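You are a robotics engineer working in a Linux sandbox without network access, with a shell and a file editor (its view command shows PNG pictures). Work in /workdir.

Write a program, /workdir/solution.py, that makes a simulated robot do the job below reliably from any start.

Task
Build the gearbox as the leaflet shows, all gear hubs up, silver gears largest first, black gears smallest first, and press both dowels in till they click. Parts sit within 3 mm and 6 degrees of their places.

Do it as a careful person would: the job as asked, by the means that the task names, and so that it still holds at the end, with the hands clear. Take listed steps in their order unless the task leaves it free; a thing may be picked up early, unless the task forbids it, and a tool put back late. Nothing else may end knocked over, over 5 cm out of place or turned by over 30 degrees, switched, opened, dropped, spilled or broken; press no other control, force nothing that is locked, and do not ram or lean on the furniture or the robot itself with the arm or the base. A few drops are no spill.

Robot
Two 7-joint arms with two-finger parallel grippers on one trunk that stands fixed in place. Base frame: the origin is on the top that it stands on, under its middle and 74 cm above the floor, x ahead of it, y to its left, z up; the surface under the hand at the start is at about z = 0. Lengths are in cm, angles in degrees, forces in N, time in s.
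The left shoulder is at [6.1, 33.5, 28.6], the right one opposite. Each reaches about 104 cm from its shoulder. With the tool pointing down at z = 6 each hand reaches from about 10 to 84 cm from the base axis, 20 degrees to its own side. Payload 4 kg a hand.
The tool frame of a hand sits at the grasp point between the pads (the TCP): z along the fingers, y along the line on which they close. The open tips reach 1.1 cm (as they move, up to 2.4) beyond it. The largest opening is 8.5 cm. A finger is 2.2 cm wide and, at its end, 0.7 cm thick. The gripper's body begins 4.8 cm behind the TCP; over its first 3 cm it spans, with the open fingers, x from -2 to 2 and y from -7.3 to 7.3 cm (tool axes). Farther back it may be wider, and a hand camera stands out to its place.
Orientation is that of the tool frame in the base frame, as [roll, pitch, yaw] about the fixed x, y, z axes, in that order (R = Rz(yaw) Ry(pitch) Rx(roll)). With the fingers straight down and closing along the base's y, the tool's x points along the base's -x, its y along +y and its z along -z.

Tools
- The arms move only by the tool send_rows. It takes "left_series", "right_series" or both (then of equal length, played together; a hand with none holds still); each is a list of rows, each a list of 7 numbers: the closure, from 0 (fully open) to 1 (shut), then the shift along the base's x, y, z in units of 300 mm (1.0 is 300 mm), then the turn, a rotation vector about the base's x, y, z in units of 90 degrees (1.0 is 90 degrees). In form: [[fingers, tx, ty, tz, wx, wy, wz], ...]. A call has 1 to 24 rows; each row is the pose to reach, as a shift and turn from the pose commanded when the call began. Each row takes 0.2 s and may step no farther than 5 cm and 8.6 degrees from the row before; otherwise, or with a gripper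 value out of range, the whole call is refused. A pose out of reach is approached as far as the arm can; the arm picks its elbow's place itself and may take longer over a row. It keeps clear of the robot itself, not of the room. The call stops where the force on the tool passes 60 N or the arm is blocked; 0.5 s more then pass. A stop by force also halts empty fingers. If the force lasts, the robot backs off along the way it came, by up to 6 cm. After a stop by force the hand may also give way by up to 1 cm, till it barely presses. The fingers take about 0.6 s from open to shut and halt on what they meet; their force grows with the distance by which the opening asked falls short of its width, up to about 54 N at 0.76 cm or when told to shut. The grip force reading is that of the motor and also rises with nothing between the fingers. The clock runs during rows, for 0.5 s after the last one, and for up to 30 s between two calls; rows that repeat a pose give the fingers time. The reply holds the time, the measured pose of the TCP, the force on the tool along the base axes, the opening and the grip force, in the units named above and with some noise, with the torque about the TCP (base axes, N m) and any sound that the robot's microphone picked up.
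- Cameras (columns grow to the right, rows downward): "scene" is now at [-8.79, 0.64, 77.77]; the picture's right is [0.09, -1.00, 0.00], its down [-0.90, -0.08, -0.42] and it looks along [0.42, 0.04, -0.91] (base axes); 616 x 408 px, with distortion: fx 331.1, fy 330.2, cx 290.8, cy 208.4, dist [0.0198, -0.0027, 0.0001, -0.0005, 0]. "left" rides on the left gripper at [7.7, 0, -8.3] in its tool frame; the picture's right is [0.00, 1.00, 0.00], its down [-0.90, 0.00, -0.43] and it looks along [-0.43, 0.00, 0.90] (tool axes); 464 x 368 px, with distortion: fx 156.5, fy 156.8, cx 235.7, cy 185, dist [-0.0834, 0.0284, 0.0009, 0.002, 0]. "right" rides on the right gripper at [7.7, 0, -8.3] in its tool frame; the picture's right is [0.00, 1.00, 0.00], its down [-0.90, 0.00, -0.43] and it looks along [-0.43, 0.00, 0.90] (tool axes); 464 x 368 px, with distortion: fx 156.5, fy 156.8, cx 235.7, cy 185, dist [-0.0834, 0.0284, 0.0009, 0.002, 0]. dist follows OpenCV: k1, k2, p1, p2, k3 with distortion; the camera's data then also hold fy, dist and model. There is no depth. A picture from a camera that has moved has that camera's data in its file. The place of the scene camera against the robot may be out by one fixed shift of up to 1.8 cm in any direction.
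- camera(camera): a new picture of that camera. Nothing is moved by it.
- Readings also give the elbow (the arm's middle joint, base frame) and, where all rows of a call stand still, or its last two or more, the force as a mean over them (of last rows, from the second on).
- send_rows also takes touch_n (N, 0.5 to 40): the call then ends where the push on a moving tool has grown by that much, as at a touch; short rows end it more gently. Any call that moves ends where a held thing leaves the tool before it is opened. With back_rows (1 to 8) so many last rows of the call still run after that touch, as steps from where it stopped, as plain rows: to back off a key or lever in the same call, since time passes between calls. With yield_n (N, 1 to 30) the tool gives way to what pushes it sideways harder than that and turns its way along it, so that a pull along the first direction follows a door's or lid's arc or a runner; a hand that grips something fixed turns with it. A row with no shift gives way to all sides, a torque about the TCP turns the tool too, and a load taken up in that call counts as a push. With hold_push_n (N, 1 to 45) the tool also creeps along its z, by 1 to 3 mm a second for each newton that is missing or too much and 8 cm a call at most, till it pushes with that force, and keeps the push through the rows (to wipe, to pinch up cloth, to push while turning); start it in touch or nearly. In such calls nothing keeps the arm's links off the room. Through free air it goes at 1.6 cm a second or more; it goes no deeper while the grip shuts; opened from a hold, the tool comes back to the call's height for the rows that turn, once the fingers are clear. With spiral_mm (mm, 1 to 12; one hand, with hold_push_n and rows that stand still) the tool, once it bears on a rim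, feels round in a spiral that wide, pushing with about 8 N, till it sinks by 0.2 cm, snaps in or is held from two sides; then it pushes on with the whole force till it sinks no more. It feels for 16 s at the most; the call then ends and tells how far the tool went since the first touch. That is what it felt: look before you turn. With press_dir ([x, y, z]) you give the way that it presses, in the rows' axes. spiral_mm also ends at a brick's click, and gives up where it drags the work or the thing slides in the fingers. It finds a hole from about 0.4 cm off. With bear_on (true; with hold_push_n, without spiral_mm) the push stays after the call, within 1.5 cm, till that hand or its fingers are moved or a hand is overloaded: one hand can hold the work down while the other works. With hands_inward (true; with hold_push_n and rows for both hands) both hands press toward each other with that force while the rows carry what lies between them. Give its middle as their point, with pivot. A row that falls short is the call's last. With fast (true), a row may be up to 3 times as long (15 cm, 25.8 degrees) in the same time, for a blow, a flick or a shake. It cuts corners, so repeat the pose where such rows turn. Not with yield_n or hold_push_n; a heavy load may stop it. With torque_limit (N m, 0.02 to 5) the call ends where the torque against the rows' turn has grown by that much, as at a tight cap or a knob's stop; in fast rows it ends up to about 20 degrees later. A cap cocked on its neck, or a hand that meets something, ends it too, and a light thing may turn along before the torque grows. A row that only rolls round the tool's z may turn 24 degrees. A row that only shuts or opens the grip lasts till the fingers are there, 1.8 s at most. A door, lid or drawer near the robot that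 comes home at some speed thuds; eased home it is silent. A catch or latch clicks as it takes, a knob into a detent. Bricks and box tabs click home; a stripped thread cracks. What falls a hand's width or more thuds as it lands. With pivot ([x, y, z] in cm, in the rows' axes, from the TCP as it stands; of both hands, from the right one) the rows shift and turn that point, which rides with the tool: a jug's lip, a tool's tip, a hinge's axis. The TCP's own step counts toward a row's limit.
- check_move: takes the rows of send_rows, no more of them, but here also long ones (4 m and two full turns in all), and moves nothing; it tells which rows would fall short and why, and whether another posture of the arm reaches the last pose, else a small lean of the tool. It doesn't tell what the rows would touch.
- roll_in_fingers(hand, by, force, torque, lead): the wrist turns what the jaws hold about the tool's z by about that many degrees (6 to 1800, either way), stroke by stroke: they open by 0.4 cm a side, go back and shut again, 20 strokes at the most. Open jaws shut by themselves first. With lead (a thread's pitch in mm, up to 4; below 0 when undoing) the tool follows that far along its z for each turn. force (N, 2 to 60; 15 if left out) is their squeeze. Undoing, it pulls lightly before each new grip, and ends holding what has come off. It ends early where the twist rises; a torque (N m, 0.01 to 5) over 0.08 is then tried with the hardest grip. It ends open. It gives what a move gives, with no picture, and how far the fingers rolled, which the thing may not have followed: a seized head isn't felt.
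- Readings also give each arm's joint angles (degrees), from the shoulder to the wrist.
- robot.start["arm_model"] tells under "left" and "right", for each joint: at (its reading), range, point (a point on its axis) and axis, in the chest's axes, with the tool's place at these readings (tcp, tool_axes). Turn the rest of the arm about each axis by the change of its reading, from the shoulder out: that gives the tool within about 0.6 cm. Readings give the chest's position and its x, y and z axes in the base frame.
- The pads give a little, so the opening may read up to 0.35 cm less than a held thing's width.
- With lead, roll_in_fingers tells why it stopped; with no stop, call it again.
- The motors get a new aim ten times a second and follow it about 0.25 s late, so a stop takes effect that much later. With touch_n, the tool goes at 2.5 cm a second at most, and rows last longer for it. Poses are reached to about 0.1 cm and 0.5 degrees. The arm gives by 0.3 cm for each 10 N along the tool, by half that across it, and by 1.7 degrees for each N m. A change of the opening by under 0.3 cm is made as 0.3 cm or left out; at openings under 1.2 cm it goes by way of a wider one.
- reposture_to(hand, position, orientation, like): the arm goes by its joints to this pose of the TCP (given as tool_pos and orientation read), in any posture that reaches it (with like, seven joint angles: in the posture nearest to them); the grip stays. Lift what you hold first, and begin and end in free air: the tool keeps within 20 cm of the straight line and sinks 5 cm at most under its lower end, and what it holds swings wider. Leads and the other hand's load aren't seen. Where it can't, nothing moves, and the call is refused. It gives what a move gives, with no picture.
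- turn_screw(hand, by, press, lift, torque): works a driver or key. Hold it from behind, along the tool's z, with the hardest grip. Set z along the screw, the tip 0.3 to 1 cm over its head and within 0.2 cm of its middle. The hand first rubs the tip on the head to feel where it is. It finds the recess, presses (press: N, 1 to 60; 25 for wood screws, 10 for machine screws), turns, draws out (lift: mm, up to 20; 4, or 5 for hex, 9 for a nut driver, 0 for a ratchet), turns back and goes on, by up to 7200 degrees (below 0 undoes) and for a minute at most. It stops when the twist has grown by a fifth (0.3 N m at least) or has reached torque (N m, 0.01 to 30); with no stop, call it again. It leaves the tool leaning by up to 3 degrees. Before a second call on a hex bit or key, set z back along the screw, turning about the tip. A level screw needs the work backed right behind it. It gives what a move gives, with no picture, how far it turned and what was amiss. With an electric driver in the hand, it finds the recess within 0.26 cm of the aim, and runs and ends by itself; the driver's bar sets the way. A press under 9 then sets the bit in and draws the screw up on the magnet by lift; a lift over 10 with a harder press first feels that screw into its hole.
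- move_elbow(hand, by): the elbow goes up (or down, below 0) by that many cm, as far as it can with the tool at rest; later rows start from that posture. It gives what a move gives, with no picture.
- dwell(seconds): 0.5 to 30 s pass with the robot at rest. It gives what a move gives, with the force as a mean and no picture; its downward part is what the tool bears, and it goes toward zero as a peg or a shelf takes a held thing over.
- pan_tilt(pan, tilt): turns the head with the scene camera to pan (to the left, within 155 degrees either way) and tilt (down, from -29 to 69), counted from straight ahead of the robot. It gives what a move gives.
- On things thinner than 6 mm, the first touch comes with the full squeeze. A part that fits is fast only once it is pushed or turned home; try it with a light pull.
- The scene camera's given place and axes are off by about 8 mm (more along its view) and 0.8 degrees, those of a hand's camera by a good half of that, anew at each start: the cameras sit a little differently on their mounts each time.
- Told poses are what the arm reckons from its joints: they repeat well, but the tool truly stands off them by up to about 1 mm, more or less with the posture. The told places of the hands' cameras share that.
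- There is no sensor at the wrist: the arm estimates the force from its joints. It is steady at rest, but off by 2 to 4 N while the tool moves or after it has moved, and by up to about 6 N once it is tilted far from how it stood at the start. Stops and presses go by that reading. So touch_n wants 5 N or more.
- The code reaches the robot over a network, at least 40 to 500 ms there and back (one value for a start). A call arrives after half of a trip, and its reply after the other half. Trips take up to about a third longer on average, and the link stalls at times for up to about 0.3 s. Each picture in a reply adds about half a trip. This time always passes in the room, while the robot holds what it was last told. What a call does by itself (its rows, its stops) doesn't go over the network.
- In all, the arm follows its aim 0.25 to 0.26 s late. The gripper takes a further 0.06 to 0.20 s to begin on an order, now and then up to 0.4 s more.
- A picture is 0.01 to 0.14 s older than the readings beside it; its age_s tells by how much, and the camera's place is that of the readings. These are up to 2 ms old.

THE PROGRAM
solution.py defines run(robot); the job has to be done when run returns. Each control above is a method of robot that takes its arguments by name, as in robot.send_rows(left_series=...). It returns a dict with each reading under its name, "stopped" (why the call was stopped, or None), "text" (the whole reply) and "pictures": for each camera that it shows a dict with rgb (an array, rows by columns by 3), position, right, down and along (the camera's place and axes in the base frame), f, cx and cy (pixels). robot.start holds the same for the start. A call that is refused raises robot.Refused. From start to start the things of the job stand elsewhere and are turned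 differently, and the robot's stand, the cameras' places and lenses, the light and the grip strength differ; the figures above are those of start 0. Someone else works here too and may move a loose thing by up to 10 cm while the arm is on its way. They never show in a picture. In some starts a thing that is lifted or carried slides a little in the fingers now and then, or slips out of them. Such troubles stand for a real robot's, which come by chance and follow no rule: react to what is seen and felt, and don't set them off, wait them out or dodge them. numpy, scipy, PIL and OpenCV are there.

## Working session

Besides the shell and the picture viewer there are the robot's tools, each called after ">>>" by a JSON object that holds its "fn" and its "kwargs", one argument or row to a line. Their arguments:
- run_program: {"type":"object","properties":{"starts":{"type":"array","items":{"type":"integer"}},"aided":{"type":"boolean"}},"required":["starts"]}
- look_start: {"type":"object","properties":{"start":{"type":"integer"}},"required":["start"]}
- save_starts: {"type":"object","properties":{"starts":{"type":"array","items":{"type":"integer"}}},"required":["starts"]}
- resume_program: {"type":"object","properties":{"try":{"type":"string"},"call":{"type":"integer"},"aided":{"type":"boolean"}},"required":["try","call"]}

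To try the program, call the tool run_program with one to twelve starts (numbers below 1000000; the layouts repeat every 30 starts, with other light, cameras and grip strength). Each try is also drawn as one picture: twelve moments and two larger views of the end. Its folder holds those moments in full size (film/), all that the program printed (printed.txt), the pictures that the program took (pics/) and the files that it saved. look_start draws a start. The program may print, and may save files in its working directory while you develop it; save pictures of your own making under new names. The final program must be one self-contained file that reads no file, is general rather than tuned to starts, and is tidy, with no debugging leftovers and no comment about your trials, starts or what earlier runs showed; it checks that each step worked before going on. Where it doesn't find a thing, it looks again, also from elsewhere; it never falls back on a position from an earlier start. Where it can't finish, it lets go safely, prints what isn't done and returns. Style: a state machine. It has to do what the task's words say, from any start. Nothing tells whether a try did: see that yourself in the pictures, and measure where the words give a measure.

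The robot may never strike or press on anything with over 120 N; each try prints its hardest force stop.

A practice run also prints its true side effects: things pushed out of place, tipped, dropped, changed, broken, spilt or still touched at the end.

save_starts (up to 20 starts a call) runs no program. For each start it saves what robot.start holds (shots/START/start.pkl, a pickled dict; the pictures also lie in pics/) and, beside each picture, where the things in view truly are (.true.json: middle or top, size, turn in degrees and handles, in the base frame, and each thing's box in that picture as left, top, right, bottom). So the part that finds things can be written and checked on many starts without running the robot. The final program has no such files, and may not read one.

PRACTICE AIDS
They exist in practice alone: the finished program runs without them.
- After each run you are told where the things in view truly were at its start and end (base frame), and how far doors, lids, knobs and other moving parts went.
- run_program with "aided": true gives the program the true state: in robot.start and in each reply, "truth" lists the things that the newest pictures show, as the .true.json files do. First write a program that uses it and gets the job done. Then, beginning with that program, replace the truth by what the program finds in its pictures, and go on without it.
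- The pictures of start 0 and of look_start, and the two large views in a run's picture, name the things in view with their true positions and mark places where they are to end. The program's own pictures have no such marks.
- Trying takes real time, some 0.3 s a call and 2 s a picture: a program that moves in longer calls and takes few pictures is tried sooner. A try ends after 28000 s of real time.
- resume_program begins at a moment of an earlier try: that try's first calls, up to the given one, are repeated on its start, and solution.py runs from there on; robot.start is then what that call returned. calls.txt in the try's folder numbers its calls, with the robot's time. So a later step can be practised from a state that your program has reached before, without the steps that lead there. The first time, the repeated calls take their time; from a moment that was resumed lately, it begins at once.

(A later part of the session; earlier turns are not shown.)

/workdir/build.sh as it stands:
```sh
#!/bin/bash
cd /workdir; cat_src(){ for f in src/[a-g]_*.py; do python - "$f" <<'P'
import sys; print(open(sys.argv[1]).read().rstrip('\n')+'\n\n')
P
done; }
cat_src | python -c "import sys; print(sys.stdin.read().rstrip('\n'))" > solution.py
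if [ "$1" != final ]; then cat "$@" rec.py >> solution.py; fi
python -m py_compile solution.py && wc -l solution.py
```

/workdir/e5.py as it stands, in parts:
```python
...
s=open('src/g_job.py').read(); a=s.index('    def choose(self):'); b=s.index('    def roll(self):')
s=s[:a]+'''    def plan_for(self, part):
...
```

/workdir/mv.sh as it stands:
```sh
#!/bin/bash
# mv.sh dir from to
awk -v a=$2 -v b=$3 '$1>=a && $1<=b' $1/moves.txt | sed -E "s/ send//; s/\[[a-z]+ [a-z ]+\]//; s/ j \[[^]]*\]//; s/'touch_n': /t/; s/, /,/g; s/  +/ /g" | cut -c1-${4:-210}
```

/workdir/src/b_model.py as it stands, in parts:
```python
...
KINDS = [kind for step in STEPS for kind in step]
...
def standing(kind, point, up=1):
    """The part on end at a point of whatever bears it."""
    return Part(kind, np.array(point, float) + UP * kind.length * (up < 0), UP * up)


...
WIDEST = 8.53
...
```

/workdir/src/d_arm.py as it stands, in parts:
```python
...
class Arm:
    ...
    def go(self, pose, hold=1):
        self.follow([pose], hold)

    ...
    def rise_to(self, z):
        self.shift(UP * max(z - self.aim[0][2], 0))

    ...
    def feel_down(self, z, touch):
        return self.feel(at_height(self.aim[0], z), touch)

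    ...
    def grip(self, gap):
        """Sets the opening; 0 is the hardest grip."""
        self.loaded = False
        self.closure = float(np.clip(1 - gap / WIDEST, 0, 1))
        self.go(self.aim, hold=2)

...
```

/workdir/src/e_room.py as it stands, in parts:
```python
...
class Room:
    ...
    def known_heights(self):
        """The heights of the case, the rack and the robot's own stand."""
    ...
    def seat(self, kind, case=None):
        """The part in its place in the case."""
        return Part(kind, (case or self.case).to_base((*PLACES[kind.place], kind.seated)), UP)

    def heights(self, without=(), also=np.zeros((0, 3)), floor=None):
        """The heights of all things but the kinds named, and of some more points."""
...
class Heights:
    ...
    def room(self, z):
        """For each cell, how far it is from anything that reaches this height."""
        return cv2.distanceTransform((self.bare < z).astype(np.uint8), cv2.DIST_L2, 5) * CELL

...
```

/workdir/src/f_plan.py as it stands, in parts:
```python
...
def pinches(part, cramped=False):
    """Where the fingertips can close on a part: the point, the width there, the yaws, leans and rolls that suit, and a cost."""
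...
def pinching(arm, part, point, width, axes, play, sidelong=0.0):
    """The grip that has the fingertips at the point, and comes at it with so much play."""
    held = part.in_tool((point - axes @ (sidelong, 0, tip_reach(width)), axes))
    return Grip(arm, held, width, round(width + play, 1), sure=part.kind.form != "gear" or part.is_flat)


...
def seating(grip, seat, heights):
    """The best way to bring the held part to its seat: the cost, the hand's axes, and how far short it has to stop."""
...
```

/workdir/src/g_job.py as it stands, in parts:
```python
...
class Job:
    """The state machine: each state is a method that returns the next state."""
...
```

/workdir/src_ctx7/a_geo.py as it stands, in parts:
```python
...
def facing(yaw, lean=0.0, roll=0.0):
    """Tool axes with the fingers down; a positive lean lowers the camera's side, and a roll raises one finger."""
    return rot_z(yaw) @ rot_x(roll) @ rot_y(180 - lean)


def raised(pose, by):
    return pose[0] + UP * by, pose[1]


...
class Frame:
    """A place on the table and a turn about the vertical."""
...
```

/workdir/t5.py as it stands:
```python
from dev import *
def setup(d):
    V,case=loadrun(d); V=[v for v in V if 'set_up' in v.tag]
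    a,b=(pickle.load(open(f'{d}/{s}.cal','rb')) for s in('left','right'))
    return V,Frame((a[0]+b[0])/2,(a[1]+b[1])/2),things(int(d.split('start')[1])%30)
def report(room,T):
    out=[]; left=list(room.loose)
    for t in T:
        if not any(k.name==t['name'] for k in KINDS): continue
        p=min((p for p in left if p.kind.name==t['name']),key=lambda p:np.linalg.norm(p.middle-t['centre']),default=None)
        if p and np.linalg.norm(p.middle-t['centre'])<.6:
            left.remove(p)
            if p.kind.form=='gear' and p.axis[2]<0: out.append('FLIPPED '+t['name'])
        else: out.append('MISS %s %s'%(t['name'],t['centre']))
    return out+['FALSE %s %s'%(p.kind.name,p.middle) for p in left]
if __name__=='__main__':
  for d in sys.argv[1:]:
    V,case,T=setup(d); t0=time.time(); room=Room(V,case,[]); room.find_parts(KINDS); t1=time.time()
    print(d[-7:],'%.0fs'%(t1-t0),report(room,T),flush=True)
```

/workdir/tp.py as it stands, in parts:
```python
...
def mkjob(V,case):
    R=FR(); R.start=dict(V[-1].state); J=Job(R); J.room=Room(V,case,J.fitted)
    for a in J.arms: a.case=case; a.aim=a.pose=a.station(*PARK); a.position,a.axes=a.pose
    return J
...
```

>>> {"fn": "run_program", "kwargs": {
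  "starts": [170,187,192],
  "aided": true
}}

```text
start 170: the program ran to its end; ended at 2769 s after 1219 calls; force stops 0; side effects: none; picture: runs/039_start170/film.png
truly, at the start (base frame, cm): black mainshaft middle [44.8, -23.7, 6.7], turned -88.0 degrees; silver layshaft middle [44.9, -28.7, 6.0], turned -88.0 degrees; short kick spindle middle [19.5, -24.4, 3.8], turned 96.0 degrees; largest silver gear middle [34.9, 27.8, 0.8], turned 167.0 degrees; large silver gear middle [52.4, 43.0, 0.8], turned 151.0 degrees; medium silver gear middle [43.3, 31.8, 0.8], turned 161.0 degrees; small silver gear middle [55.9, 28.9, 0.8], turned -106.0 degrees; small black gear middle [26.7, 47.8, 0.8], turned -179.0 degrees; medium black gear middle [7.9, 24.2, 0.8], turned -95.0 degrees; large black gear middle [45.8, 9.1, 0.8], turned -54.0 degrees; kick pinion middle [46.1, -7.6, 0.8], turned -175.0 degrees; kick ratchet middle [28.1, -19.0, 0.5], turned -142.0 degrees; sealed bearing middle [17.2, -29.9, 0.5], turned -59.0 degrees; sealed bearing middle [38.9, -17.5, 0.5], turned -158.0 degrees; hollow dowel middle [39.3, -38.8, 0.6], turned 141.0 degrees; hollow dowel middle [30.2, -39.8, 0.6], turned 162.0 degrees
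truly, at the end (base frame, cm): black mainshaft middle [33.5, 1.4, 8.3], turned 49.0 degrees; silver layshaft middle [33.5, -2.8, 7.6], turned -88.0 degrees; short kick spindle middle [31.9, -7.2, 6.1], turned 62.0 degrees; largest silver gear middle [33.5, -2.8, 5.3], turned 123.0 degrees; large silver gear middle [33.5, -2.8, 6.9], turned -152.0 degrees; medium silver gear middle [33.5, -2.8, 8.5], turned 86.0 degrees; small silver gear middle [33.5, -2.8, 10.1], turned 119.0 degrees; small black gear middle [33.5, 1.4, 6.9], turned 22.0 degrees; medium black gear middle [33.5, 1.4, 8.5], turned 52.0 degrees; large black gear middle [33.5, 1.4, 10.1], turned -66.0 degrees; kick pinion middle [31.9, -7.2, 5.3], turned -79.0 degrees; kick ratchet middle [31.9, -7.2, 6.6], turned -108.0 degrees; sealed bearing middle [33.5, -2.8, 11.4], turned -103.0 degrees; sealed bearing middle [33.5, 1.4, 11.4], turned -101.0 degrees; hollow dowel middle [5.1, 3.8, 0.6], turned -80.0 degrees; hollow dowel middle [28.4, 5.1, 6.5], turned 34.0 degrees
  drop short kick spindle [23.  -7.5 14.8]
INSERT short kick spindle: it slipped out of the fingers
INSERT short kick spindle: it goes in by 1.05 cm only
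  drop black mainshaft [ 46.5 -16.8  16.8]
INSERT black mainshaft: it slipped out of the fingers
  drop small black gear [42.9 20.6  5.7]
INSERT small black gear: it slipped out of the fingers
  drop large silver gear [46.6  3.8  8.7]
INSERT large silver gear: it slipped out of the fingers
INSERT large black gear: it slipped out of the fingers
  drop sealed bearing [44.7 -1.3  8.6]
INSERT sealed bearing: it slipped out of the fingers
  drop sealed bearing [ 37.9 -17.4   8.9]
INSERT sealed bearing: it slipped out of the fingers
  drop hollow dowel [26.7 -4.2 13.9]
SET_ASIDE hollow dowel: it slipped out of the fingers
CHOOSE hollow dowel: no finger room at it
CHOOSE hollow dowel: it is not in sight
CHOOSE hollow dowel: it is not in sight
CHOOSE hollow dowel: it is not in sight
Not fitted: hollow dowel (far boss)
time 2769.1 calls 1212 pics 331 cpu 541

start 187: the program ran to its end; ended at 1824 s after 688 calls; force stops 0; side effects: none; picture: runs/039_start187/film.png
truly, at the start (base frame, cm): black mainshaft middle [38.3, -30.1, 6.7], turned -86.0 degrees; silver layshaft middle [38.6, -35.1, 6.0], turned -86.0 degrees; short kick spindle middle [28.5, -21.0, 4.6], turned 17.0 degrees; largest silver gear middle [18.1, 31.5, 0.8], turned 135.0 degrees; large silver gear middle [28.3, 13.3, 0.8], turned 21.0 degrees; medium silver gear middle [15.3, -6.3, 0.8], turned 175.0 degrees; small silver gear middle [44.6, 4.6, 0.8], turned -174.0 degrees; small black gear middle [41.9, 11.4, 0.8], turned 107.0 degrees; medium black gear middle [51.8, 14.2, 0.8], turned -9.0 degrees; large black gear middle [43.0, 27.9, 0.8], turned 171.0 degrees; kick pinion middle [44.5, -7.9, 0.8], turned 43.0 degrees; kick ratchet middle [26.2, -28.2, 0.5],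 turned -61.0 degrees; sealed bearing middle [18.5, -15.4, 0.5], turned -116.0 degrees; sealed bearing middle [31.1, -55.7, 0.5], turned 113.0 degrees; hollow dowel middle [42.0, -11.2, 0.6], turned 155.0 degrees; hollow dowel middle [51.0, -36.6, 0.6], turned -90.0 degrees
truly, at the end (base frame, cm): black mainshaft middle [33.5, -8.6, 8.3], turned -12.0 degrees; silver layshaft middle [33.5, -12.8, 7.6], turned -69.0 degrees; short kick spindle middle [31.9, -17.3, 6.1], turned 21.0 degrees; largest silver gear middle [33.5, -12.8, 5.3], turned 47.0 degrees; large silver gear middle [28.3, 13.3, 0.8], turned 21.0 degrees; medium silver gear middle [15.3, -6.3, 0.8], turned 175.0 degrees; small silver gear middle [44.6, 4.6, 0.8], turned -174.0 degrees; small black gear middle [41.9, 11.4, 0.8], turned 107.0 degrees; medium black gear middle [51.8, 14.2, 0.8], turned -9.0 degrees; large black gear middle [43.0, 27.9, 0.8], turned 171.0 degrees; kick pinion middle [29.6, -15.5, 4.2], turned -80.0 degrees; kick ratchet middle [26.2, -28.2, 0.5], turned -61.0 degrees; sealed bearing middle [18.5, -15.4, 0.5], turned -116.0 degrees; sealed bearing middle [31.1, -55.7, 0.5], turned 113.0 degrees; hollow dowel middle [42.0, -11.2, 0.6], turned 155.0 degrees; hollow dowel middle [51.0, -36.6, 0.6], turned -90.0 degrees
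  drop silver layshaft [ 47.3 -28.1  15.4]
INSERT silver layshaft: it slipped out of the fingers
  drop kick pinion [44.7 -9.4  5.1]
INSERT kick pinion: it slipped out of the fingers
PRESS kick pinion: it is not on its seat
PICK kick pinion: the fingers closed to 0.00 cm, not to 3.70
PICK kick pinion: the fingers closed to 0.00 cm, not to 3.70
  drop largest silver gear [24.1 29.7  8.5]
INSERT largest silver gear: it slipped out of the fingers
CHOOSE kick pinion: no finger room at it
CHOOSE kick pinion: no finger room at it
CHOOSE kick pinion: no finger room at it
Not fitted: kick pinion (kick), kick ratchet (kick), small black gear (main), large silver gear (lay), medium black gear (main), medium silver gear (lay), large black gear (main), small silver gear (lay), sealed bearing (main), sealed bearing (lay), hollow dowel (near boss), hollow dowel (far boss)
time 1823.5 calls 685 pics 218 cpu 877

start 192: the program ran to its end; ended at 3425 s after 1295 calls; force stops 0; side effects: none; picture: runs/039_start192/film.png
truly, at the start (base frame, cm): black mainshaft middle [40.1, -16.2, 6.7], turned -83.0 degrees; silver layshaft middle [40.7, -21.2, 6.0], turned -83.0 degrees; short kick spindle middle [10.3, -18.6, 3.8], turned -136.0 degrees; largest silver gear middle [27.9, 30.8, 0.8], turned 161.0 degrees; large silver gear middle [42.3, 9.4, 0.8], turned -9.0 degrees; medium silver gear middle [11.4, 17.7, 0.8], turned -20.0 degrees; small silver gear middle [42.8, 16.3, 0.8], turned 128.0 degrees; small black gear middle [39.7, 0.7, 0.8], turned -38.0 degrees; medium black gear middle [39.6, 49.5, 0.8], turned -96.0 degrees; large black gear middle [52.3, 34.6, 0.8], turned 132.0 degrees; kick pinion middle [17.1, 1.5, 0.8], turned -148.0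 degrees; kick ratchet middle [28.3, -15.4, 0.5], turned -119.0 degrees; sealed bearing middle [28.8, -23.9, 0.5], turned -124.0 degrees; sealed bearing middle [20.4, -38.9, 0.5], turned -179.0 degrees; hollow dowel middle [15.1, -28.5, 0.6], turned 79.0 degrees; hollow dowel middle [19.8, -30.8, 0.6], turned 103.0 degrees
truly, at the end (base frame, cm): black mainshaft middle [28.5, 6.4, 8.3], turned -9.0 degrees; silver layshaft middle [28.5, 2.2, 7.6], turned -132.0 degrees; short kick spindle middle [26.9, -2.2, 6.1], turned -165.0 degrees; largest silver gear middle [28.5, 2.2, 5.3], turned 87.0 degrees; large silver gear middle [28.5, 2.2, 6.9], turned 29.0 degrees; medium silver gear middle [28.5, 2.2, 8.5], turned -49.0 degrees; small silver gear middle [28.5, 2.2, 10.1], turned 67.0 degrees; small black gear middle [28.5, 6.4, 6.9], turned 150.0 degrees; large black gear middle [28.5, 6.4, 10.1], turned -34.0 degrees; kick pinion middle [26.9, -2.3, 5.3], turned -14.0 degrees; kick ratchet middle [26.9, -2.2, 6.6], turned -104.0 degrees; sealed bearing middle [28.5, 6.4, 11.4], turned -104.0 degrees; sealed bearing middle [28.5, 2.2, 11.4], turned 122.0 degrees; hollow dowel middle [27.9, -17.9, 0.6], turned 120.0 degrees; hollow dowel middle [23.4, 10.1, 6.4], turned -9.0 degrees; folded orange t-shirt middle [25.0, 85.8, 2.9], turned -89.0 degrees
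  drop silver layshaft [36.9 -5.3 15.4]
INSERT silver layshaft: it slipped out of the fingers
HAND_OVER silver layshaft: the hands met
HAND_OVER silver layshaft: the hands met
HAND_OVER silver layshaft: the hands met
HAND_OVER silver layshaft: the hands met
INSERT silver layshaft: it goes in by 1.34 cm only
  drop small black gear [39.9  6.3 18.1]
INSERT small black gear: it slipped out of the fingers
INSERT small black gear: it slipped out of the fingers
PICK small black gear: it is not where it was seen
  drop medium black gear [40.   6.3  9.6]
INSERT medium black gear: it slipped out of the fingers
  drop small silver gear [42.9 14.4  4.8]
INSERT small silver gear: it slipped out of the fingers
  drop sealed bearing [41.2 -9.5  6.8]
INSERT sealed bearing: it slipped out of the fingers
PICK hollow dowel: no clear way for the right arm
  drop hollow dowel [ 23.4 -23.7  12.3]
SET_ASIDE hollow dowel: it slipped out of the fingers
Not fitted: hollow dowel (far boss)
time 3424.4 calls 1289 pics 286 cpu 1893
```

```bash
cd /workdir; n=$(grep "press \[kick pinion" runs/039_start187/moves.txt | head -1 | cut -d' ' -f1); ./mv.sh runs/039_start187 $((n-24)) $((n+7)) 190; echo; n=$(grep "press \[kick pinion" runs/035_start164/moves.txt | head -1 | cut -d' ' -f1); ./mv.sh runs/035_start164 $((n-8)) $((n+5)) 190
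```

```text
269 PIC 83 search.look_around
270 686.4 search.look_around.travel r [44.64,-9.02,6.48] [180,0,15] F [-0.1,0.8,0.0] gap 0.0 
271 PIC 84 search.look_around
272 691.3 search.look_around.travel r [44.64,-9.0,6.47] [-180,0,90] F [0.5,0.1,1.5] gap 0.0 
273 PIC 85 search.look_around
273 NOTE verify kick pinion [44.64 -9.01 0.8 ] [0. 0. 1.] -> (array([44.62,-9.03, 0.8 ]),array([0.,0.,1.])) [-0.54 -0.53 -0.6 -0.59]
274 701.4 pick.park.travel r [30.0,-58.02,19.98] [180,0,-35] F [0.8,0.0,1.1] gap 0.0 
275 703.7 pick.park.travel r [29.99,-58.01,31.98] [180,0,-35] F [-0.1,-1.7,-0.4] gap 0.0 
276 705.6 pick l [29.93,57.95,32.0] [180,0,35] F [-2.5,-0.5,1.0] gap 4.63 
277 711.4 pick.travel l [43.74,22.15,19.95] [-180,0,21] F [-1.6,-0.4,-0.4] gap 4.63 
278 715.9 pick.travel l [44.61,-9.02,5.51] [180,0,15] F [-0.4,-1.0,-1.0] gap 4.63 
279 PIC 86 pick
279 NOTE confirm kick pinion [44.62 -9.03 0.8 ] -> (array([-0.05, 0.07, 0. ]),array([0.,0.,1.]))
280 718.3 pick.hub_is_up l [44.61,-9.02,5.53] [180,0,15] F [-0.4,-1.0,-1.0] gap 2.65 
281 719.7 pick.hub_is_up l [44.57,-8.93,4.79] [180,0,15] F [-1.6,-0.3,-0.5] gap 2.65 
282 721.6 pick.hub_is_up l {t7} [44.6,-9.03,3.42] [180,0,15] F [-1.6,-0.7,0.4] gap 2.65 ['stopped in row 2 (left hand)']
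283 723.1 pick.hub_is_up l [44.67,-9.07,5.55] [180,0,15] F [-1.6,-0.7,-0.1] gap 2.65 
284 724.8 pick.hub_is_up l [44.66,-9.07,5.52] [180,0,15] F [-1.8,-0.8,-0.1] gap 4.63 
285 726.1 pick l [44.62,-8.96,5.01] [180,0,15] F [-1.1,-1.0,0.7] gap 4.63 
286 728.4 pick l {t8} [44.59,-8.98,2.39] [180,0,15] F [-1.8,-1.0,-0.1] gap 4.63 
287 730.1 pick.take_hold l [44.61,-8.99,2.43] [180,0,15] F [-2.0,-0.8,0.2] gap 3.69 
288 735.1 insert.travel l [45.02,-17.23,13.69] [180,0,-75] F [-2.2,0.6,-1.1] gap 3.69 foot 11.25 
289 PIC 87 insert.has_slid
290 738.9 insert.travel l [31.89,-17.27,13.66] [180,0,-75] F [-2.1,-1.6,-2.2] gap 3.69 foot 11.22 
291 741.7 insert l {t8} [31.92,-17.22,9.69] [180,0,-75] F [-1.4,0.0,-1.2] gap 3.69 foot 7.25 ['stopped in row 2 (left hand)']
292 743.6 insert l {t22} [31.94,-17.22,8.56] [180,0,-75] F [-0.9,-0.4,-0.8] gap 3.69 foot 6.12 
293 745.3 press l [31.9,-17.23,8.56] [180,0,-75] F [-1.2,-1.1,-0.5] gap 4.68 
294 746.8 press l [31.92,-17.23,15.61] [180,0,-75] F [-1.3,-0.8,0.7] gap 4.68 
295 748.5 press l [31.91,-17.23,15.61] [180,0,-75] F [-1.3,-1.1,0.6] gap 1.56 
296 751.0 press.travel l [31.92,-17.22,15.5] [180,0,-75] F [-0.9,-1.3,0.6] gap 1.56 
297 755.2 press l {t8} [31.88,-17.26,8.14] [180,0,-75] F [-2.9,-0.8,-0.6] gap 1.56 
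298 756.7 press l [31.95,-17.22,15.5] [180,0,-75] F [-1.2,-1.5,-0.8] gap 1.56 
299 758.5 recover l [31.94,-17.21,15.45] [180,0,-75] F [-1.3,-1.7,-0.8] gap 4.68 
300 760.0 survey.tour l [31.91,-17.27,22.15] [180,0,-75] F [-1.0,-0.6,-1.4] gap 4.68 

116 PIC 37 pick
116 NOTE confirm kick pinion [ 27.86 -41. 0.8 ] -> (array([-0.04,-0.02, 0. ]),array([0.,0.,1.]))
117 240.9 pick r [28.04,-41.12,5.2] [180,12,-15] F [-0.5,0.2,1.1] gap 4.67 
118 243.0 pick r {t8} [28.0,-41.07,2.62] [180,12,-15] F [0.3,0.8,1.5] gap 4.67 
119 244.6 pick.take_hold r [28.01,-41.08,2.64] [-180,12,-15] F [0.3,0.7,1.6] gap 3.67 
120 249.5 insert.travel r [40.21,-12.19,13.91] [180,12,60] F [0.0,1.2,-2.0] gap 3.67 foot 11.30 
121 PIC 38 insert.has_slid
122 253.2 insert.travel r [27.01,-12.12,13.82] [180,12,60] F [2.2,-0.7,-1.2] gap 3.67 foot 11.21 
123 256.3 insert r {t8} [27.01,-12.15,8.77] [-180,12,60] F [-2.5,-0.1,3.1] gap 3.67 foot 6.17 
124 258.2 press r [26.99,-12.16,8.76] [180,12,60] F [-0.2,0.4,0.2] gap 4.64 
125 259.5 press r [27.02,-12.11,15.48] [180,12,60] F [-0.1,0.4,0.2] gap 4.64 
126 261.1 press r [27.02,-12.11,15.47] [180,12,60] F [-0.2,0.4,0.2] gap 1.56 
127 263.6 press.travel r [26.92,-12.25,15.38] [180,0,60] F [0.7,0.6,-0.1] gap 1.56 
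128 267.6 press r {t8} [26.97,-12.28,8.09] [180,0,60] F [-0.8,0.5,1.3] gap 1.56 
129 268.8 press r [26.94,-12.29,15.38] [-180,0,60] F [0.5,1.1,-1.7] gap 1.56 
```

```bash
cd /workdir; cat x3.py; grep -nE " (738\.9|741\.7|743\.6|745\.3|746\.8|748\.5)" runs/039_start187/calls.txt | cut -c1-200
```

```text
def _run(s):
    R=s.robot; arm=s.arms[1]
    T=R.camera(camera='scene')['truth']; T=T['things'] if isinstance(T,dict) else T
    print(arm.position,arm.gap,arm.force,[(t['centre'],t.get('tilt')) for t in T if t['name']=='kick pinion'])
    R.camera(camera='right')
Job.run=_run
292:292 738.9 s send_rows
293:293 741.7 s send_rows
294:294 743.6 s send_rows
295:295 745.3 s send_rows
296:296 746.8 s send_rows
297:297 748.5 s send_rows
```

```bash
cd /workdir; cat > x4.py <<'E'
def _run(s):
    R=s.robot; arm=s.arms[0]
    def tell(w):
        out=[]
        for cam in('left','scene'):
            T=R.camera(camera=cam)['truth']; T=T['things'] if isinstance(T,dict) else T
            out+=[(t['centre'],t.get('tilt')) for t in T if t['name']=='kick pinion']
        print(w,arm.position,arm.gap,arm.force,out)
    arm.closure=1.0
    tell('held'); arm.grip(4.7); tell('open'); arm.rise_to(15.6); tell('risen')
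Job.run=_run
E
./build.sh x4.py
```

```text
2010 solution.py
```

>>> {"fn": "resume_program", "kwargs": {
  "try": "039_start187",
  "call": 294,
  "aided": true
}}

```text
start 187: the program ran to its end; ended at 750 s after 8 calls; force stops 0; side effects: none; picture: runs/040_start187/film.png
truly, at the start (base frame, cm): black mainshaft middle [38.3, -30.1, 6.7], turned -86.0 degrees; silver layshaft middle [38.6, -35.1, 6.0], turned -86.0 degrees; short kick spindle middle [28.5, -21.0, 4.6], turned 17.0 degrees; largest silver gear middle [18.1, 31.5, 0.8], turned 135.0 degrees; large silver gear middle [28.3, 13.3, 0.8], turned 21.0 degrees; medium silver gear middle [15.3, -6.3, 0.8], turned 175.0 degrees; small silver gear middle [44.6, 4.6, 0.8], turned -174.0 degrees; small black gear middle [41.9, 11.4, 0.8], turned 107.0 degrees; medium black gear middle [51.8, 14.2, 0.8], turned -9.0 degrees; large black gear middle [43.0, 27.9, 0.8], turned 171.0 degrees; kick pinion middle [44.5, -7.9, 0.8], turned 43.0 degrees; kick ratchet middle [26.2, -28.2, 0.5], turned -61.0 degrees; sealed bearing middle [18.5, -15.4, 0.5], turned -116.0 degrees; sealed bearing middle [31.1, -55.7, 0.5], turned 113.0 degrees; hollow dowel middle [42.0, -11.2, 0.6], turned 155.0 degrees; hollow dowel middle [51.0, -36.6, 0.6], turned -90.0 degrees
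truly, at the end (base frame, cm): black mainshaft middle [33.5, -8.6, 8.3], turned -12.0 degrees; silver layshaft middle [33.5, -12.8, 7.6], turned -69.0 degrees; short kick spindle middle [31.9, -17.3, 6.1], turned 17.0 degrees; largest silver gear middle [18.1, 31.5, 0.8], turned 135.0 degrees; large silver gear middle [28.3, 13.3, 0.8], turned 21.0 degrees; medium silver gear middle [15.3, -6.3, 0.8], turned 175.0 degrees; small silver gear middle [44.6, 4.6, 0.8], turned -174.0 degrees; small black gear middle [41.9, 11.4, 0.8], turned 107.0 degrees; medium black gear middle [51.8, 14.2, 0.8], turned -9.0 degrees; large black gear middle [43.0, 27.9, 0.8], turned 171.0 degrees; kick pinion middle [31.9, -17.3, 5.3], turned -59.0 degrees; kick ratchet middle [26.2, -28.2, 0.5], turned -61.0 degrees; sealed bearing middle [18.5, -15.4, 0.5], turned -116.0 degrees; sealed bearing middle [31.1, -55.7, 0.5], turned 113.0 degrees; hollow dowel middle [42.0, -11.2, 0.6], turned 155.0 degrees; hollow dowel middle [51.0, -36.6, 0.6], turned -90.0 degrees
held [ 31.94 -17.21   8.56] 3.69 [-0.9 -0.4 -0.8] [([31.9, -17.3, 6.9], 1), ([31.9, -17.3, 6.9], 1)]
open [ 31.94 -17.21   8.56] 4.68 [-0.8 -0.7 -0.2] [([31.9, -17.3, 5.3], 0), ([31.9, -17.3, 5.3], 0)]
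risen [ 31.91 -17.26  15.66] 4.68 [-1.6  0.1  0. ] [([31.9, -17.3, 5.3], 0), ([31.9, -17.3, 5.3], 0)]
time 749.1 calls 8 pics 6 cpu 1
```

```bash
cd /workdir; cat > x4.py <<'E'
def _run(s):
    R=s.robot; arm=s.arms[0]; out=[]
    for cam in('left','scene'):
        T=R.camera(camera=cam)['truth']; T=T['things'] if isinstance(T,dict) else T
        out+=[(t['centre'],t.get('tilt')) for t in T if t['name']=='kick pinion']
    print(arm.position,arm.gap,arm.force,out)
Job.run=_run
E
./build.sh x4.py; sed -n 296,302p runs/039_start187/calls.txt
```

```text
2006 solution.py
296 746.8 s send_rows
297 748.5 s send_rows
298 751.0 s send_rows
299 755.2 s send_rows
300 756.7 s send_rows
301 758.5 s send_rows
302 760.0 s send_rows
```

>>> {"fn": "resume_program", "kwargs": {
  "try": "039_start187",
  "call": 300,
  "aided": true
}}

```text
start 187: the program ran to its end; ended at 758 s after 2 calls; force stops 0; side effects: none; picture: runs/041_start187/film.png
truly, at the start (base frame, cm): black mainshaft middle [38.3, -30.1, 6.7], turned -86.0 degrees; silver layshaft middle [38.6, -35.1, 6.0], turned -86.0 degrees; short kick spindle middle [28.5, -21.0, 4.6], turned 17.0 degrees; largest silver gear middle [18.1, 31.5, 0.8], turned 135.0 degrees; large silver gear middle [28.3, 13.3, 0.8], turned 21.0 degrees; medium silver gear middle [15.3, -6.3, 0.8], turned 175.0 degrees; small silver gear middle [44.6, 4.6, 0.8], turned -174.0 degrees; small black gear middle [41.9, 11.4, 0.8], turned 107.0 degrees; medium black gear middle [51.8, 14.2, 0.8], turned -9.0 degrees; large black gear middle [43.0, 27.9, 0.8], turned 171.0 degrees; kick pinion middle [44.5, -7.9, 0.8], turned 43.0 degrees; kick ratchet middle [26.2, -28.2, 0.5], turned -61.0 degrees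; sealed bearing middle [18.5, -15.4, 0.5], turned -116.0 degrees; sealed bearing middle [31.1, -55.7, 0.5], turned 113.0 degrees; hollow dowel middle [42.0, -11.2, 0.6], turned 155.0 degrees; hollow dowel middle [51.0, -36.6, 0.6], turned -90.0 degrees
truly, at the end (base frame, cm): black mainshaft middle [33.5, -8.6, 8.3], turned -12.0 degrees; silver layshaft middle [33.5, -12.8, 7.6], turned -69.0 degrees; short kick spindle middle [31.8, -17.3, 6.1], turned 28.0 degrees; largest silver gear middle [18.1, 31.5, 0.8], turned 135.0 degrees; large silver gear middle [28.3, 13.3, 0.8], turned 21.0 degrees; medium silver gear middle [15.3, -6.3, 0.8], turned 175.0 degrees; small silver gear middle [44.6, 4.6, 0.8], turned -174.0 degrees; small black gear middle [41.9, 11.4, 0.8], turned 107.0 degrees; medium black gear middle [51.8, 14.2, 0.8], turned -9.0 degrees; large black gear middle [43.0, 27.9, 0.8], turned 171.0 degrees; kick pinion middle [29.5, -14.9, 4.0], turned 82.0 degrees; kick ratchet middle [26.2, -28.2, 0.5], turned -61.0 degrees; sealed bearing middle [18.5, -15.4, 0.5], turned -116.0 degrees; sealed bearing middle [31.1, -55.7, 0.5], turned 113.0 degrees; hollow dowel middle [42.0, -11.2, 0.6], turned 155.0 degrees; hollow dowel middle [51.0, -36.6, 0.6], turned -90.0 degrees
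[ 31.93 -17.22  15.51] 1.56 [-1.2 -1.5 -0.8] [([29.5, -14.9, 4.0], 90), ([29.5, -14.9, 4.0], 90)]
time 756.7 calls 2 pics 2 cpu 1
```

```bash
cd /workdir; cat > x4.py <<'E'
def _run(s):
    R=s.robot; arm=s.arms[0]
    def tell(w):
        out=[]
        for cam in('left','scene'):
            T=R.camera(camera=cam)['truth']; T=T['things'] if isinstance(T,dict) else T
            out+=[(t['centre'],t.get('tilt')) for t in T if t['name']=='kick pinion']
        print(w,arm.position,arm.gap,arm.force,out[:1])
    arm.closure=1-4.7/WIDEST
    tell('risen'); arm.grip(1.6); tell('narrow'); arm.go(raised(arm.aim,-.1),hold=3); tell('over')
    for z in(13,11,9.5,8.6,8.1): arm.feel_down(z,touch=8); tell(z)
Job.run=_run
E
./build.sh x4.py
```

```text
2011 solution.py
```

>>> {"fn": "resume_program", "kwargs": {
  "try": "039_start187",
  "call": 296,
  "aided": true
}}

```text
start 187: the program ran to its end; ended at 769 s after 23 calls; force stops 0; side effects: none; picture: runs/042_start187/film.png
truly, at the start (base frame, cm): black mainshaft middle [38.3, -30.1, 6.7], turned -86.0 degrees; silver layshaft middle [38.6, -35.1, 6.0], turned -86.0 degrees; short kick spindle middle [28.5, -21.0, 4.6], turned 17.0 degrees; largest silver gear middle [18.1, 31.5, 0.8], turned 135.0 degrees; large silver gear middle [28.3, 13.3, 0.8], turned 21.0 degrees; medium silver gear middle [15.3, -6.3, 0.8], turned 175.0 degrees; small silver gear middle [44.6, 4.6, 0.8], turned -174.0 degrees; small black gear middle [41.9, 11.4, 0.8], turned 107.0 degrees; medium black gear middle [51.8, 14.2, 0.8], turned -9.0 degrees; large black gear middle [43.0, 27.9, 0.8], turned 171.0 degrees; kick pinion middle [44.5, -7.9, 0.8], turned 43.0 degrees; kick ratchet middle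 [26.2, -28.2, 0.5], turned -61.0 degrees; sealed bearing middle [18.5, -15.4, 0.5], turned -116.0 degrees; sealed bearing middle [31.1, -55.7, 0.5], turned 113.0 degrees; hollow dowel middle [42.0, -11.2, 0.6], turned 155.0 degrees; hollow dowel middle [51.0, -36.6, 0.6], turned -90.0 degrees
truly, at the end (base frame, cm): black mainshaft middle [33.5, -8.6, 8.3], turned -12.0 degrees; silver layshaft middle [33.5, -12.8, 7.6], turned -69.0 degrees; short kick spindle middle [31.9, -17.3, 6.1], turned 29.0 degrees; largest silver gear middle [18.1, 31.5, 0.8], turned 135.0 degrees; large silver gear middle [28.3, 13.3, 0.8], turned 21.0 degrees; medium silver gear middle [15.3, -6.3, 0.8], turned 175.0 degrees; small silver gear middle [44.6, 4.6, 0.8], turned -174.0 degrees; small black gear middle [41.9, 11.4, 0.8], turned 107.0 degrees; medium black gear middle [51.8, 14.2, 0.8], turned -9.0 degrees; large black gear middle [43.0, 27.9, 0.8], turned 171.0 degrees; kick pinion middle [29.5, -14.9, 4.0], turned 82.0 degrees; kick ratchet middle [26.2, -28.2, 0.5], turned -61.0 degrees; sealed bearing middle [18.5, -15.4, 0.5], turned -116.0 degrees; sealed bearing middle [31.1, -55.7, 0.5], turned 113.0 degrees; hollow dowel middle [42.0, -11.2, 0.6], turned 155.0 degrees; hollow dowel middle [51.0, -36.6, 0.6], turned -90.0 degrees
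risen [ 31.91 -17.23  15.6 ] 4.68 [-1.3 -0.8  0.7] [([29.5, -14.9, 4.0], 90)]
narrow [ 31.9  -17.23  15.58] 1.56 [-1.3 -1.1  0.7] [([29.5, -14.9, 4.0], 90)]
over [ 31.91 -17.23  15.49] 1.56 [-1.4 -1.2  0.2] [([29.5, -14.9, 4.0], 90)]
13 [ 31.94 -17.23  12.94] 1.56 [-1.2 -0.7  0.6] [([29.5, -14.9, 4.0], 90)]
11 [ 31.96 -17.26  10.98] 1.56 [-1.  -0.4  0.3] [([29.5, -14.9, 4.0], 90)]
9.5 [ 31.94 -17.25   9.46] 1.56 [-1.7 -1.6 -0.1] [([29.5, -14.9, 4.0], 90)]
8.6 [ 31.92 -17.25   8.59] 1.56 [-2.6 -0.6 -1. ] [([29.5, -14.9, 4.0], 90)]
8.1 [ 31.91 -17.24   8.08] 1.56 [-3.  -0.6 -1.2] [([29.5, -14.9, 4.0], 90)]
time 767.8 calls 23 pics 16 cpu 1
```

```bash
cd /workdir; cat > x4.py <<'E'
def _run(s):
    R=s.robot; arm=s.arms[0]
    def tell(w):
        out=[]
        for cam in('left','scene'):
            T=R.camera(camera=cam)['truth']; T=T['things'] if isinstance(T,dict) else T
            out+=[(t['centre'],t.get('tilt')) for t in T if t['name']=='kick pinion']
        print(w,arm.position,arm.gap,arm.force,out)
    arm.closure=1-4.7/WIDEST
    tell('opened'); arm.rise_to(15.6); tell('risen')
Job.run=_run
E
./build.sh x4.py
```

```text
2010 solution.py
```

>>> {"fn": "resume_program", "kwargs": {
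  "try": "039_start187",
  "call": 295,
  "aided": true
}}

```text
start 187: the program ran to its end; ended at 749 s after 5 calls; force stops 0; side effects: none; picture: runs/043_start187/film.png
truly, at the start (base frame, cm): black mainshaft middle [38.3, -30.1, 6.7], turned -86.0 degrees; silver layshaft middle [38.6, -35.1, 6.0], turned -86.0 degrees; short kick spindle middle [28.5, -21.0, 4.6], turned 17.0 degrees; largest silver gear middle [18.1, 31.5, 0.8], turned 135.0 degrees; large silver gear middle [28.3, 13.3, 0.8], turned 21.0 degrees; medium silver gear middle [15.3, -6.3, 0.8], turned 175.0 degrees; small silver gear middle [44.6, 4.6, 0.8], turned -174.0 degrees; small black gear middle [41.9, 11.4, 0.8], turned 107.0 degrees; medium black gear middle [51.8, 14.2, 0.8], turned -9.0 degrees; large black gear middle [43.0, 27.9, 0.8], turned 171.0 degrees; kick pinion middle [44.5, -7.9, 0.8], turned 43.0 degrees; kick ratchet middle [26.2, -28.2, 0.5], turned -61.0 degrees; sealed bearing middle [18.5, -15.4, 0.5], turned -116.0 degrees; sealed bearing middle [31.1, -55.7, 0.5], turned 113.0 degrees; hollow dowel middle [42.0, -11.2, 0.6], turned 155.0 degrees; hollow dowel middle [51.0, -36.6, 0.6], turned -90.0 degrees
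truly, at the end (base frame, cm): black mainshaft middle [33.5, -8.6, 8.3], turned -12.0 degrees; silver layshaft middle [33.5, -12.8, 7.6], turned -69.0 degrees; short kick spindle middle [31.9, -17.3, 6.1], turned 29.0 degrees; largest silver gear middle [18.1, 31.5, 0.8], turned 135.0 degrees; large silver gear middle [28.3, 13.3, 0.8], turned 21.0 degrees; medium silver gear middle [15.3, -6.3, 0.8], turned 175.0 degrees; small silver gear middle [44.6, 4.6, 0.8], turned -174.0 degrees; small black gear middle [41.9, 11.4, 0.8], turned 107.0 degrees; medium black gear middle [51.8, 14.2, 0.8], turned -9.0 degrees; large black gear middle [43.0, 27.9, 0.8], turned 171.0 degrees; kick pinion middle [29.5, -14.9, 4.0], turned 82.0 degrees; kick ratchet middle [26.2, -28.2, 0.5], turned -61.0 degrees; sealed bearing middle [18.5, -15.4, 0.5], turned -116.0 degrees; sealed bearing middle [31.1, -55.7, 0.5], turned 113.0 degrees; hollow dowel middle [42.0, -11.2, 0.6], turned 155.0 degrees; hollow dowel middle [51.0, -36.6, 0.6], turned -90.0 degrees
opened [ 31.9  -17.22   8.56] 4.68 [-1.2 -1.1 -0.5] [([29.5, -14.9, 4.0], 90), ([29.5, -14.9, 4.0], 90)]
risen [ 31.93 -17.24  15.69] 4.68 [-1.7 -0.4  0.7] [([29.5, -14.9, 4.0], 90), ([29.5, -14.9, 4.0], 90)]
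time 747.9 calls 5 pics 4 cpu 0
```

```bash
cd /workdir; cat > w6.py <<'E'
import glob,re,collections
S={'kick pinion':4.5,'largest silver gear':4.5,'kick ratchet':6.1,'small black gear':6.1,'large silver gear':6.1,'medium black gear':7.7,'medium silver gear':7.7,'large black gear':9.3,'small silver gear':9.3}
C=collections.defaultdict(list)
import sys
for f in sorted(sum((glob.glob(f'runs/{p}_*/moves.txt') for p in sys.argv[1:]),[])):
    last=None
    for l in open(f):
        m=re.match(r'\d+ [\d.]+ insert \[([a-z ]+)\].*gap ([\d.]+) foot ([\d.]+)',l)
        if m and m[1] in S: last=m
        elif last and 'PIC' not in l: C[last[1]].append('%.1f%s'%(float(last[3])-S[last[1]],'h'*(float(last[2])<2.4))); last=None
for k,v in C.items(): print(k,' '.join(v))
E
python w6.py '02[2-9]' '03*'
```

```text
kick pinion 0.5 0.5 1.5 1.5 1.5 1.5 0.5 1.6 1.5 1.6 1.5 1.5 1.5 0.6 1.7 0.6 1.5 1.5 1.5 0.6 1.5 1.6 1.5
largest silver gear 6.5h 2.0 1.5 1.5 1.5 1.6 1.5 1.5 1.5 1.6 1.7 1.5 0.2 1.5 1.5 1.4 1.5 1.5 1.5 1.5 1.5 0.8 1.5
kick ratchet 0.0 0.0 -0.0 -0.0 0.0 0.0 0.6 0.0 0.5 0.0 -0.0 -0.0 0.0 0.2 0.0 0.1 -0.0 0.1 0.0
small black gear 1.1 1.0 1.0 1.0 0.9 0.9 0.9 1.0 1.0 0.9 0.9 0.9 0.9 0.7 0.9 0.9 1.0 0.6 1.0 0.9
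large silver gear 0.0 0.0 0.1 0.1 0.2 0.0 -0.0 -0.0 0.0 0.0 0.7 -0.1 0.0 0.0 0.1 0.1 0.0 -0.0 0.0 0.1
medium black gear 0.0 0.1 0.0 0.3 0.4 0.0 -0.0 -0.0 -0.1 0.0 0.0 0.0 0.0 0.0 -0.0 -0.0 0.0 0.1 0.0
medium silver gear -0.0 0.1 0.0 0.0 0.1 0.1 0.0 0.0 0.0 0.0 0.1 0.0 0.0 0.0 -0.0 -0.0 -0.0 -0.0 -0.0
large black gear -0.0 0.0 0.0 0.0 -0.1 0.0 -0.1 0.0 0.0 -0.0 0.1 -0.0 0.0 0.0 -0.0 0.0 0.0 0.0 0.0
small silver gear 0.0 0.0 0.0 0.0 0.0 0.0 0.3 0.0 0.3 0.0 0.0 0.0 0.0 0.0 0.0 -0.1 -0.0 0.2 0.0
```

```bash
cd /workdir; cat > w7.py <<'E'
from tp import *
V,case,T=setup('runs/038_start164'); J=mkjob(V,case)
for x in(28.5,33.5):
  for y in(2.3,-2.7,-7.7,-12.7):
    c=Frame(np.array([x,y,0.]),0); J.room.case=c; J.room.rack=None; J.room.built=J.room.fixed=J.room.known_heights(); out=[]
    for n,fit_ in((3,KINDS[:3]),(3,KINDS[:3]+[KINDS[4]]),(4,KINDS[:3]),(4,KINDS[:4]),(6,KINDS[:6])):
        k=KINDS[n]; J.fitted[:]=fit_; h=J.room.heights(); p=standing(k,(0,0,0)); o=[]
        for arm in J.arms:
            arm.case=c
            for pt,w,*_ in pinches(p):
                g=pinching(arm,p,pt,w,facing(0),1.0); cost,ax,short=seating(g,J.room.seat(k),h); o.append('%.1f/%.1f'%(short,cost))
        out.append(' '.join(o))
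    print(x,y,*out,sep=' | ')
E
python w7.py; grep -h "insert \[largest" runs/038_*/moves.txt | sed -E "s/ j \[[^]]*\]//" | cut -c1-200
```

```text
28.5 | 2.3 | 1.5/2.7 1.9/4.9 1.5/2.8 1.9/4.9 | 1.5/2.7 1.9/4.9 1.5/2.8 1.9/4.9 | 1.5/4.4 0.1/7.1 1.5/4.3 0.1/7.1 | 1.5/4.4 0.1/7.1 1.5/4.3 0.1/7.1 | 0.9/4.3 0.0/5.8 0.9/4.2 0.0/5.7
28.5 | -2.7 | 1.5/2.7 1.9/4.9 1.5/2.9 1.9/5.0 | 1.5/2.7 1.9/4.9 1.5/2.9 1.9/5.0 | 1.5/4.3 0.1/7.1 1.5/4.4 0.1/7.1 | 1.5/4.3 0.1/7.1 1.5/4.4 0.1/7.1 | 0.9/4.5 0.0/5.7 0.9/4.5 0.0/5.7
28.5 | -7.7 | 1.5/2.7 1.9/4.9 1.5/3.5 1.9/5.2 | 1.5/2.7 1.9/4.9 1.5/3.5 1.9/5.2 | 1.5/4.3 0.1/7.1 1.5/4.5 0.1/7.2 | 1.5/4.3 0.1/7.1 1.5/4.5 0.1/7.2 | 0.9/4.3 0.0/5.7 0.9/4.3 0.0/5.7
28.5 | -12.7 | 1.5/2.7 1.9/4.9 1.5/4.6 1.9/6.2 | 1.5/2.8 1.9/4.9 1.5/4.6 1.9/6.2 | 1.5/4.3 0.1/7.1 1.5/5.1 0.1/7.3 | 1.5/4.3 0.1/7.1 1.5/5.1 0.1/7.3 | 0.9/4.5 0.0/5.7 0.9/4.6 0.0/5.8
33.5 | 2.3 | 1.5/2.7 1.9/4.9 1.5/2.7 1.9/4.9 | 1.5/2.7 1.9/4.9 1.5/2.7 1.9/4.9 | 1.5/4.3 0.1/7.1 1.5/4.3 0.1/7.0 | 1.5/4.4 0.1/7.1 1.5/4.3 0.1/7.1 | 0.9/4.3 0.0/5.7 0.9/4.2 0.0/5.7
33.5 | -2.7 | 1.5/2.6 1.9/4.9 1.5/2.8 1.9/4.9 | 1.5/2.7 1.9/4.9 1.5/2.8 1.9/4.9 | 1.5/4.3 0.1/7.0 1.5/4.3 0.1/7.1 | 1.5/4.3 0.1/7.0 1.5/4.4 0.1/7.1 | 0.9/4.5 0.0/5.7 0.9/4.5 0.0/5.7
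33.5 | -7.7 | 1.5/2.7 1.9/4.9 1.5/2.9 1.9/5.0 | 1.5/2.7 1.9/4.9 1.5/2.9 1.9/5.0 | 1.5/4.3 0.1/7.0 1.5/4.4 0.1/7.1 | 1.5/4.3 0.1/7.0 1.5/4.4 0.1/7.1 | 0.9/4.2 0.0/5.6 0.9/4.3 0.0/5.7
33.5 | -12.7 | 1.5/2.7 1.9/4.9 1.5/3.3 1.9/5.1 | 1.5/2.7 1.9/4.9 1.5/3.3 1.9/5.1 | 1.5/4.3 0.1/7.1 1.5/4.5 0.1/7.2 | 1.5/4.3 0.1/7.1 1.5/4.5 0.1/7.2 | 0.9/4.5 0.0/5.7 0.9/4.6 0.0/5.7
151 325.2 insert [largest silver gear] r send {'touch_n': 8} [28.54, -2.86, 8.09] [180, 0, 90] F [0.0, 0.8, -0.3] gap 5.58 foot 5.96 
226 462.6 insert [largest silver gear] l send {'touch_n': 8} [28.55, -7.8, 8.1] [180, 0, -90] F [-0.9, 3.6, 1.1] gap 5.56 foot 5.97 
169 397.3 insert [largest silver gear] l send {'touch_n': 8} [33.51, -7.79, 8.08] [-180, 0, -90] F [-0.7, 3.0, -0.9] gap 5.62 foot 5.95 
```

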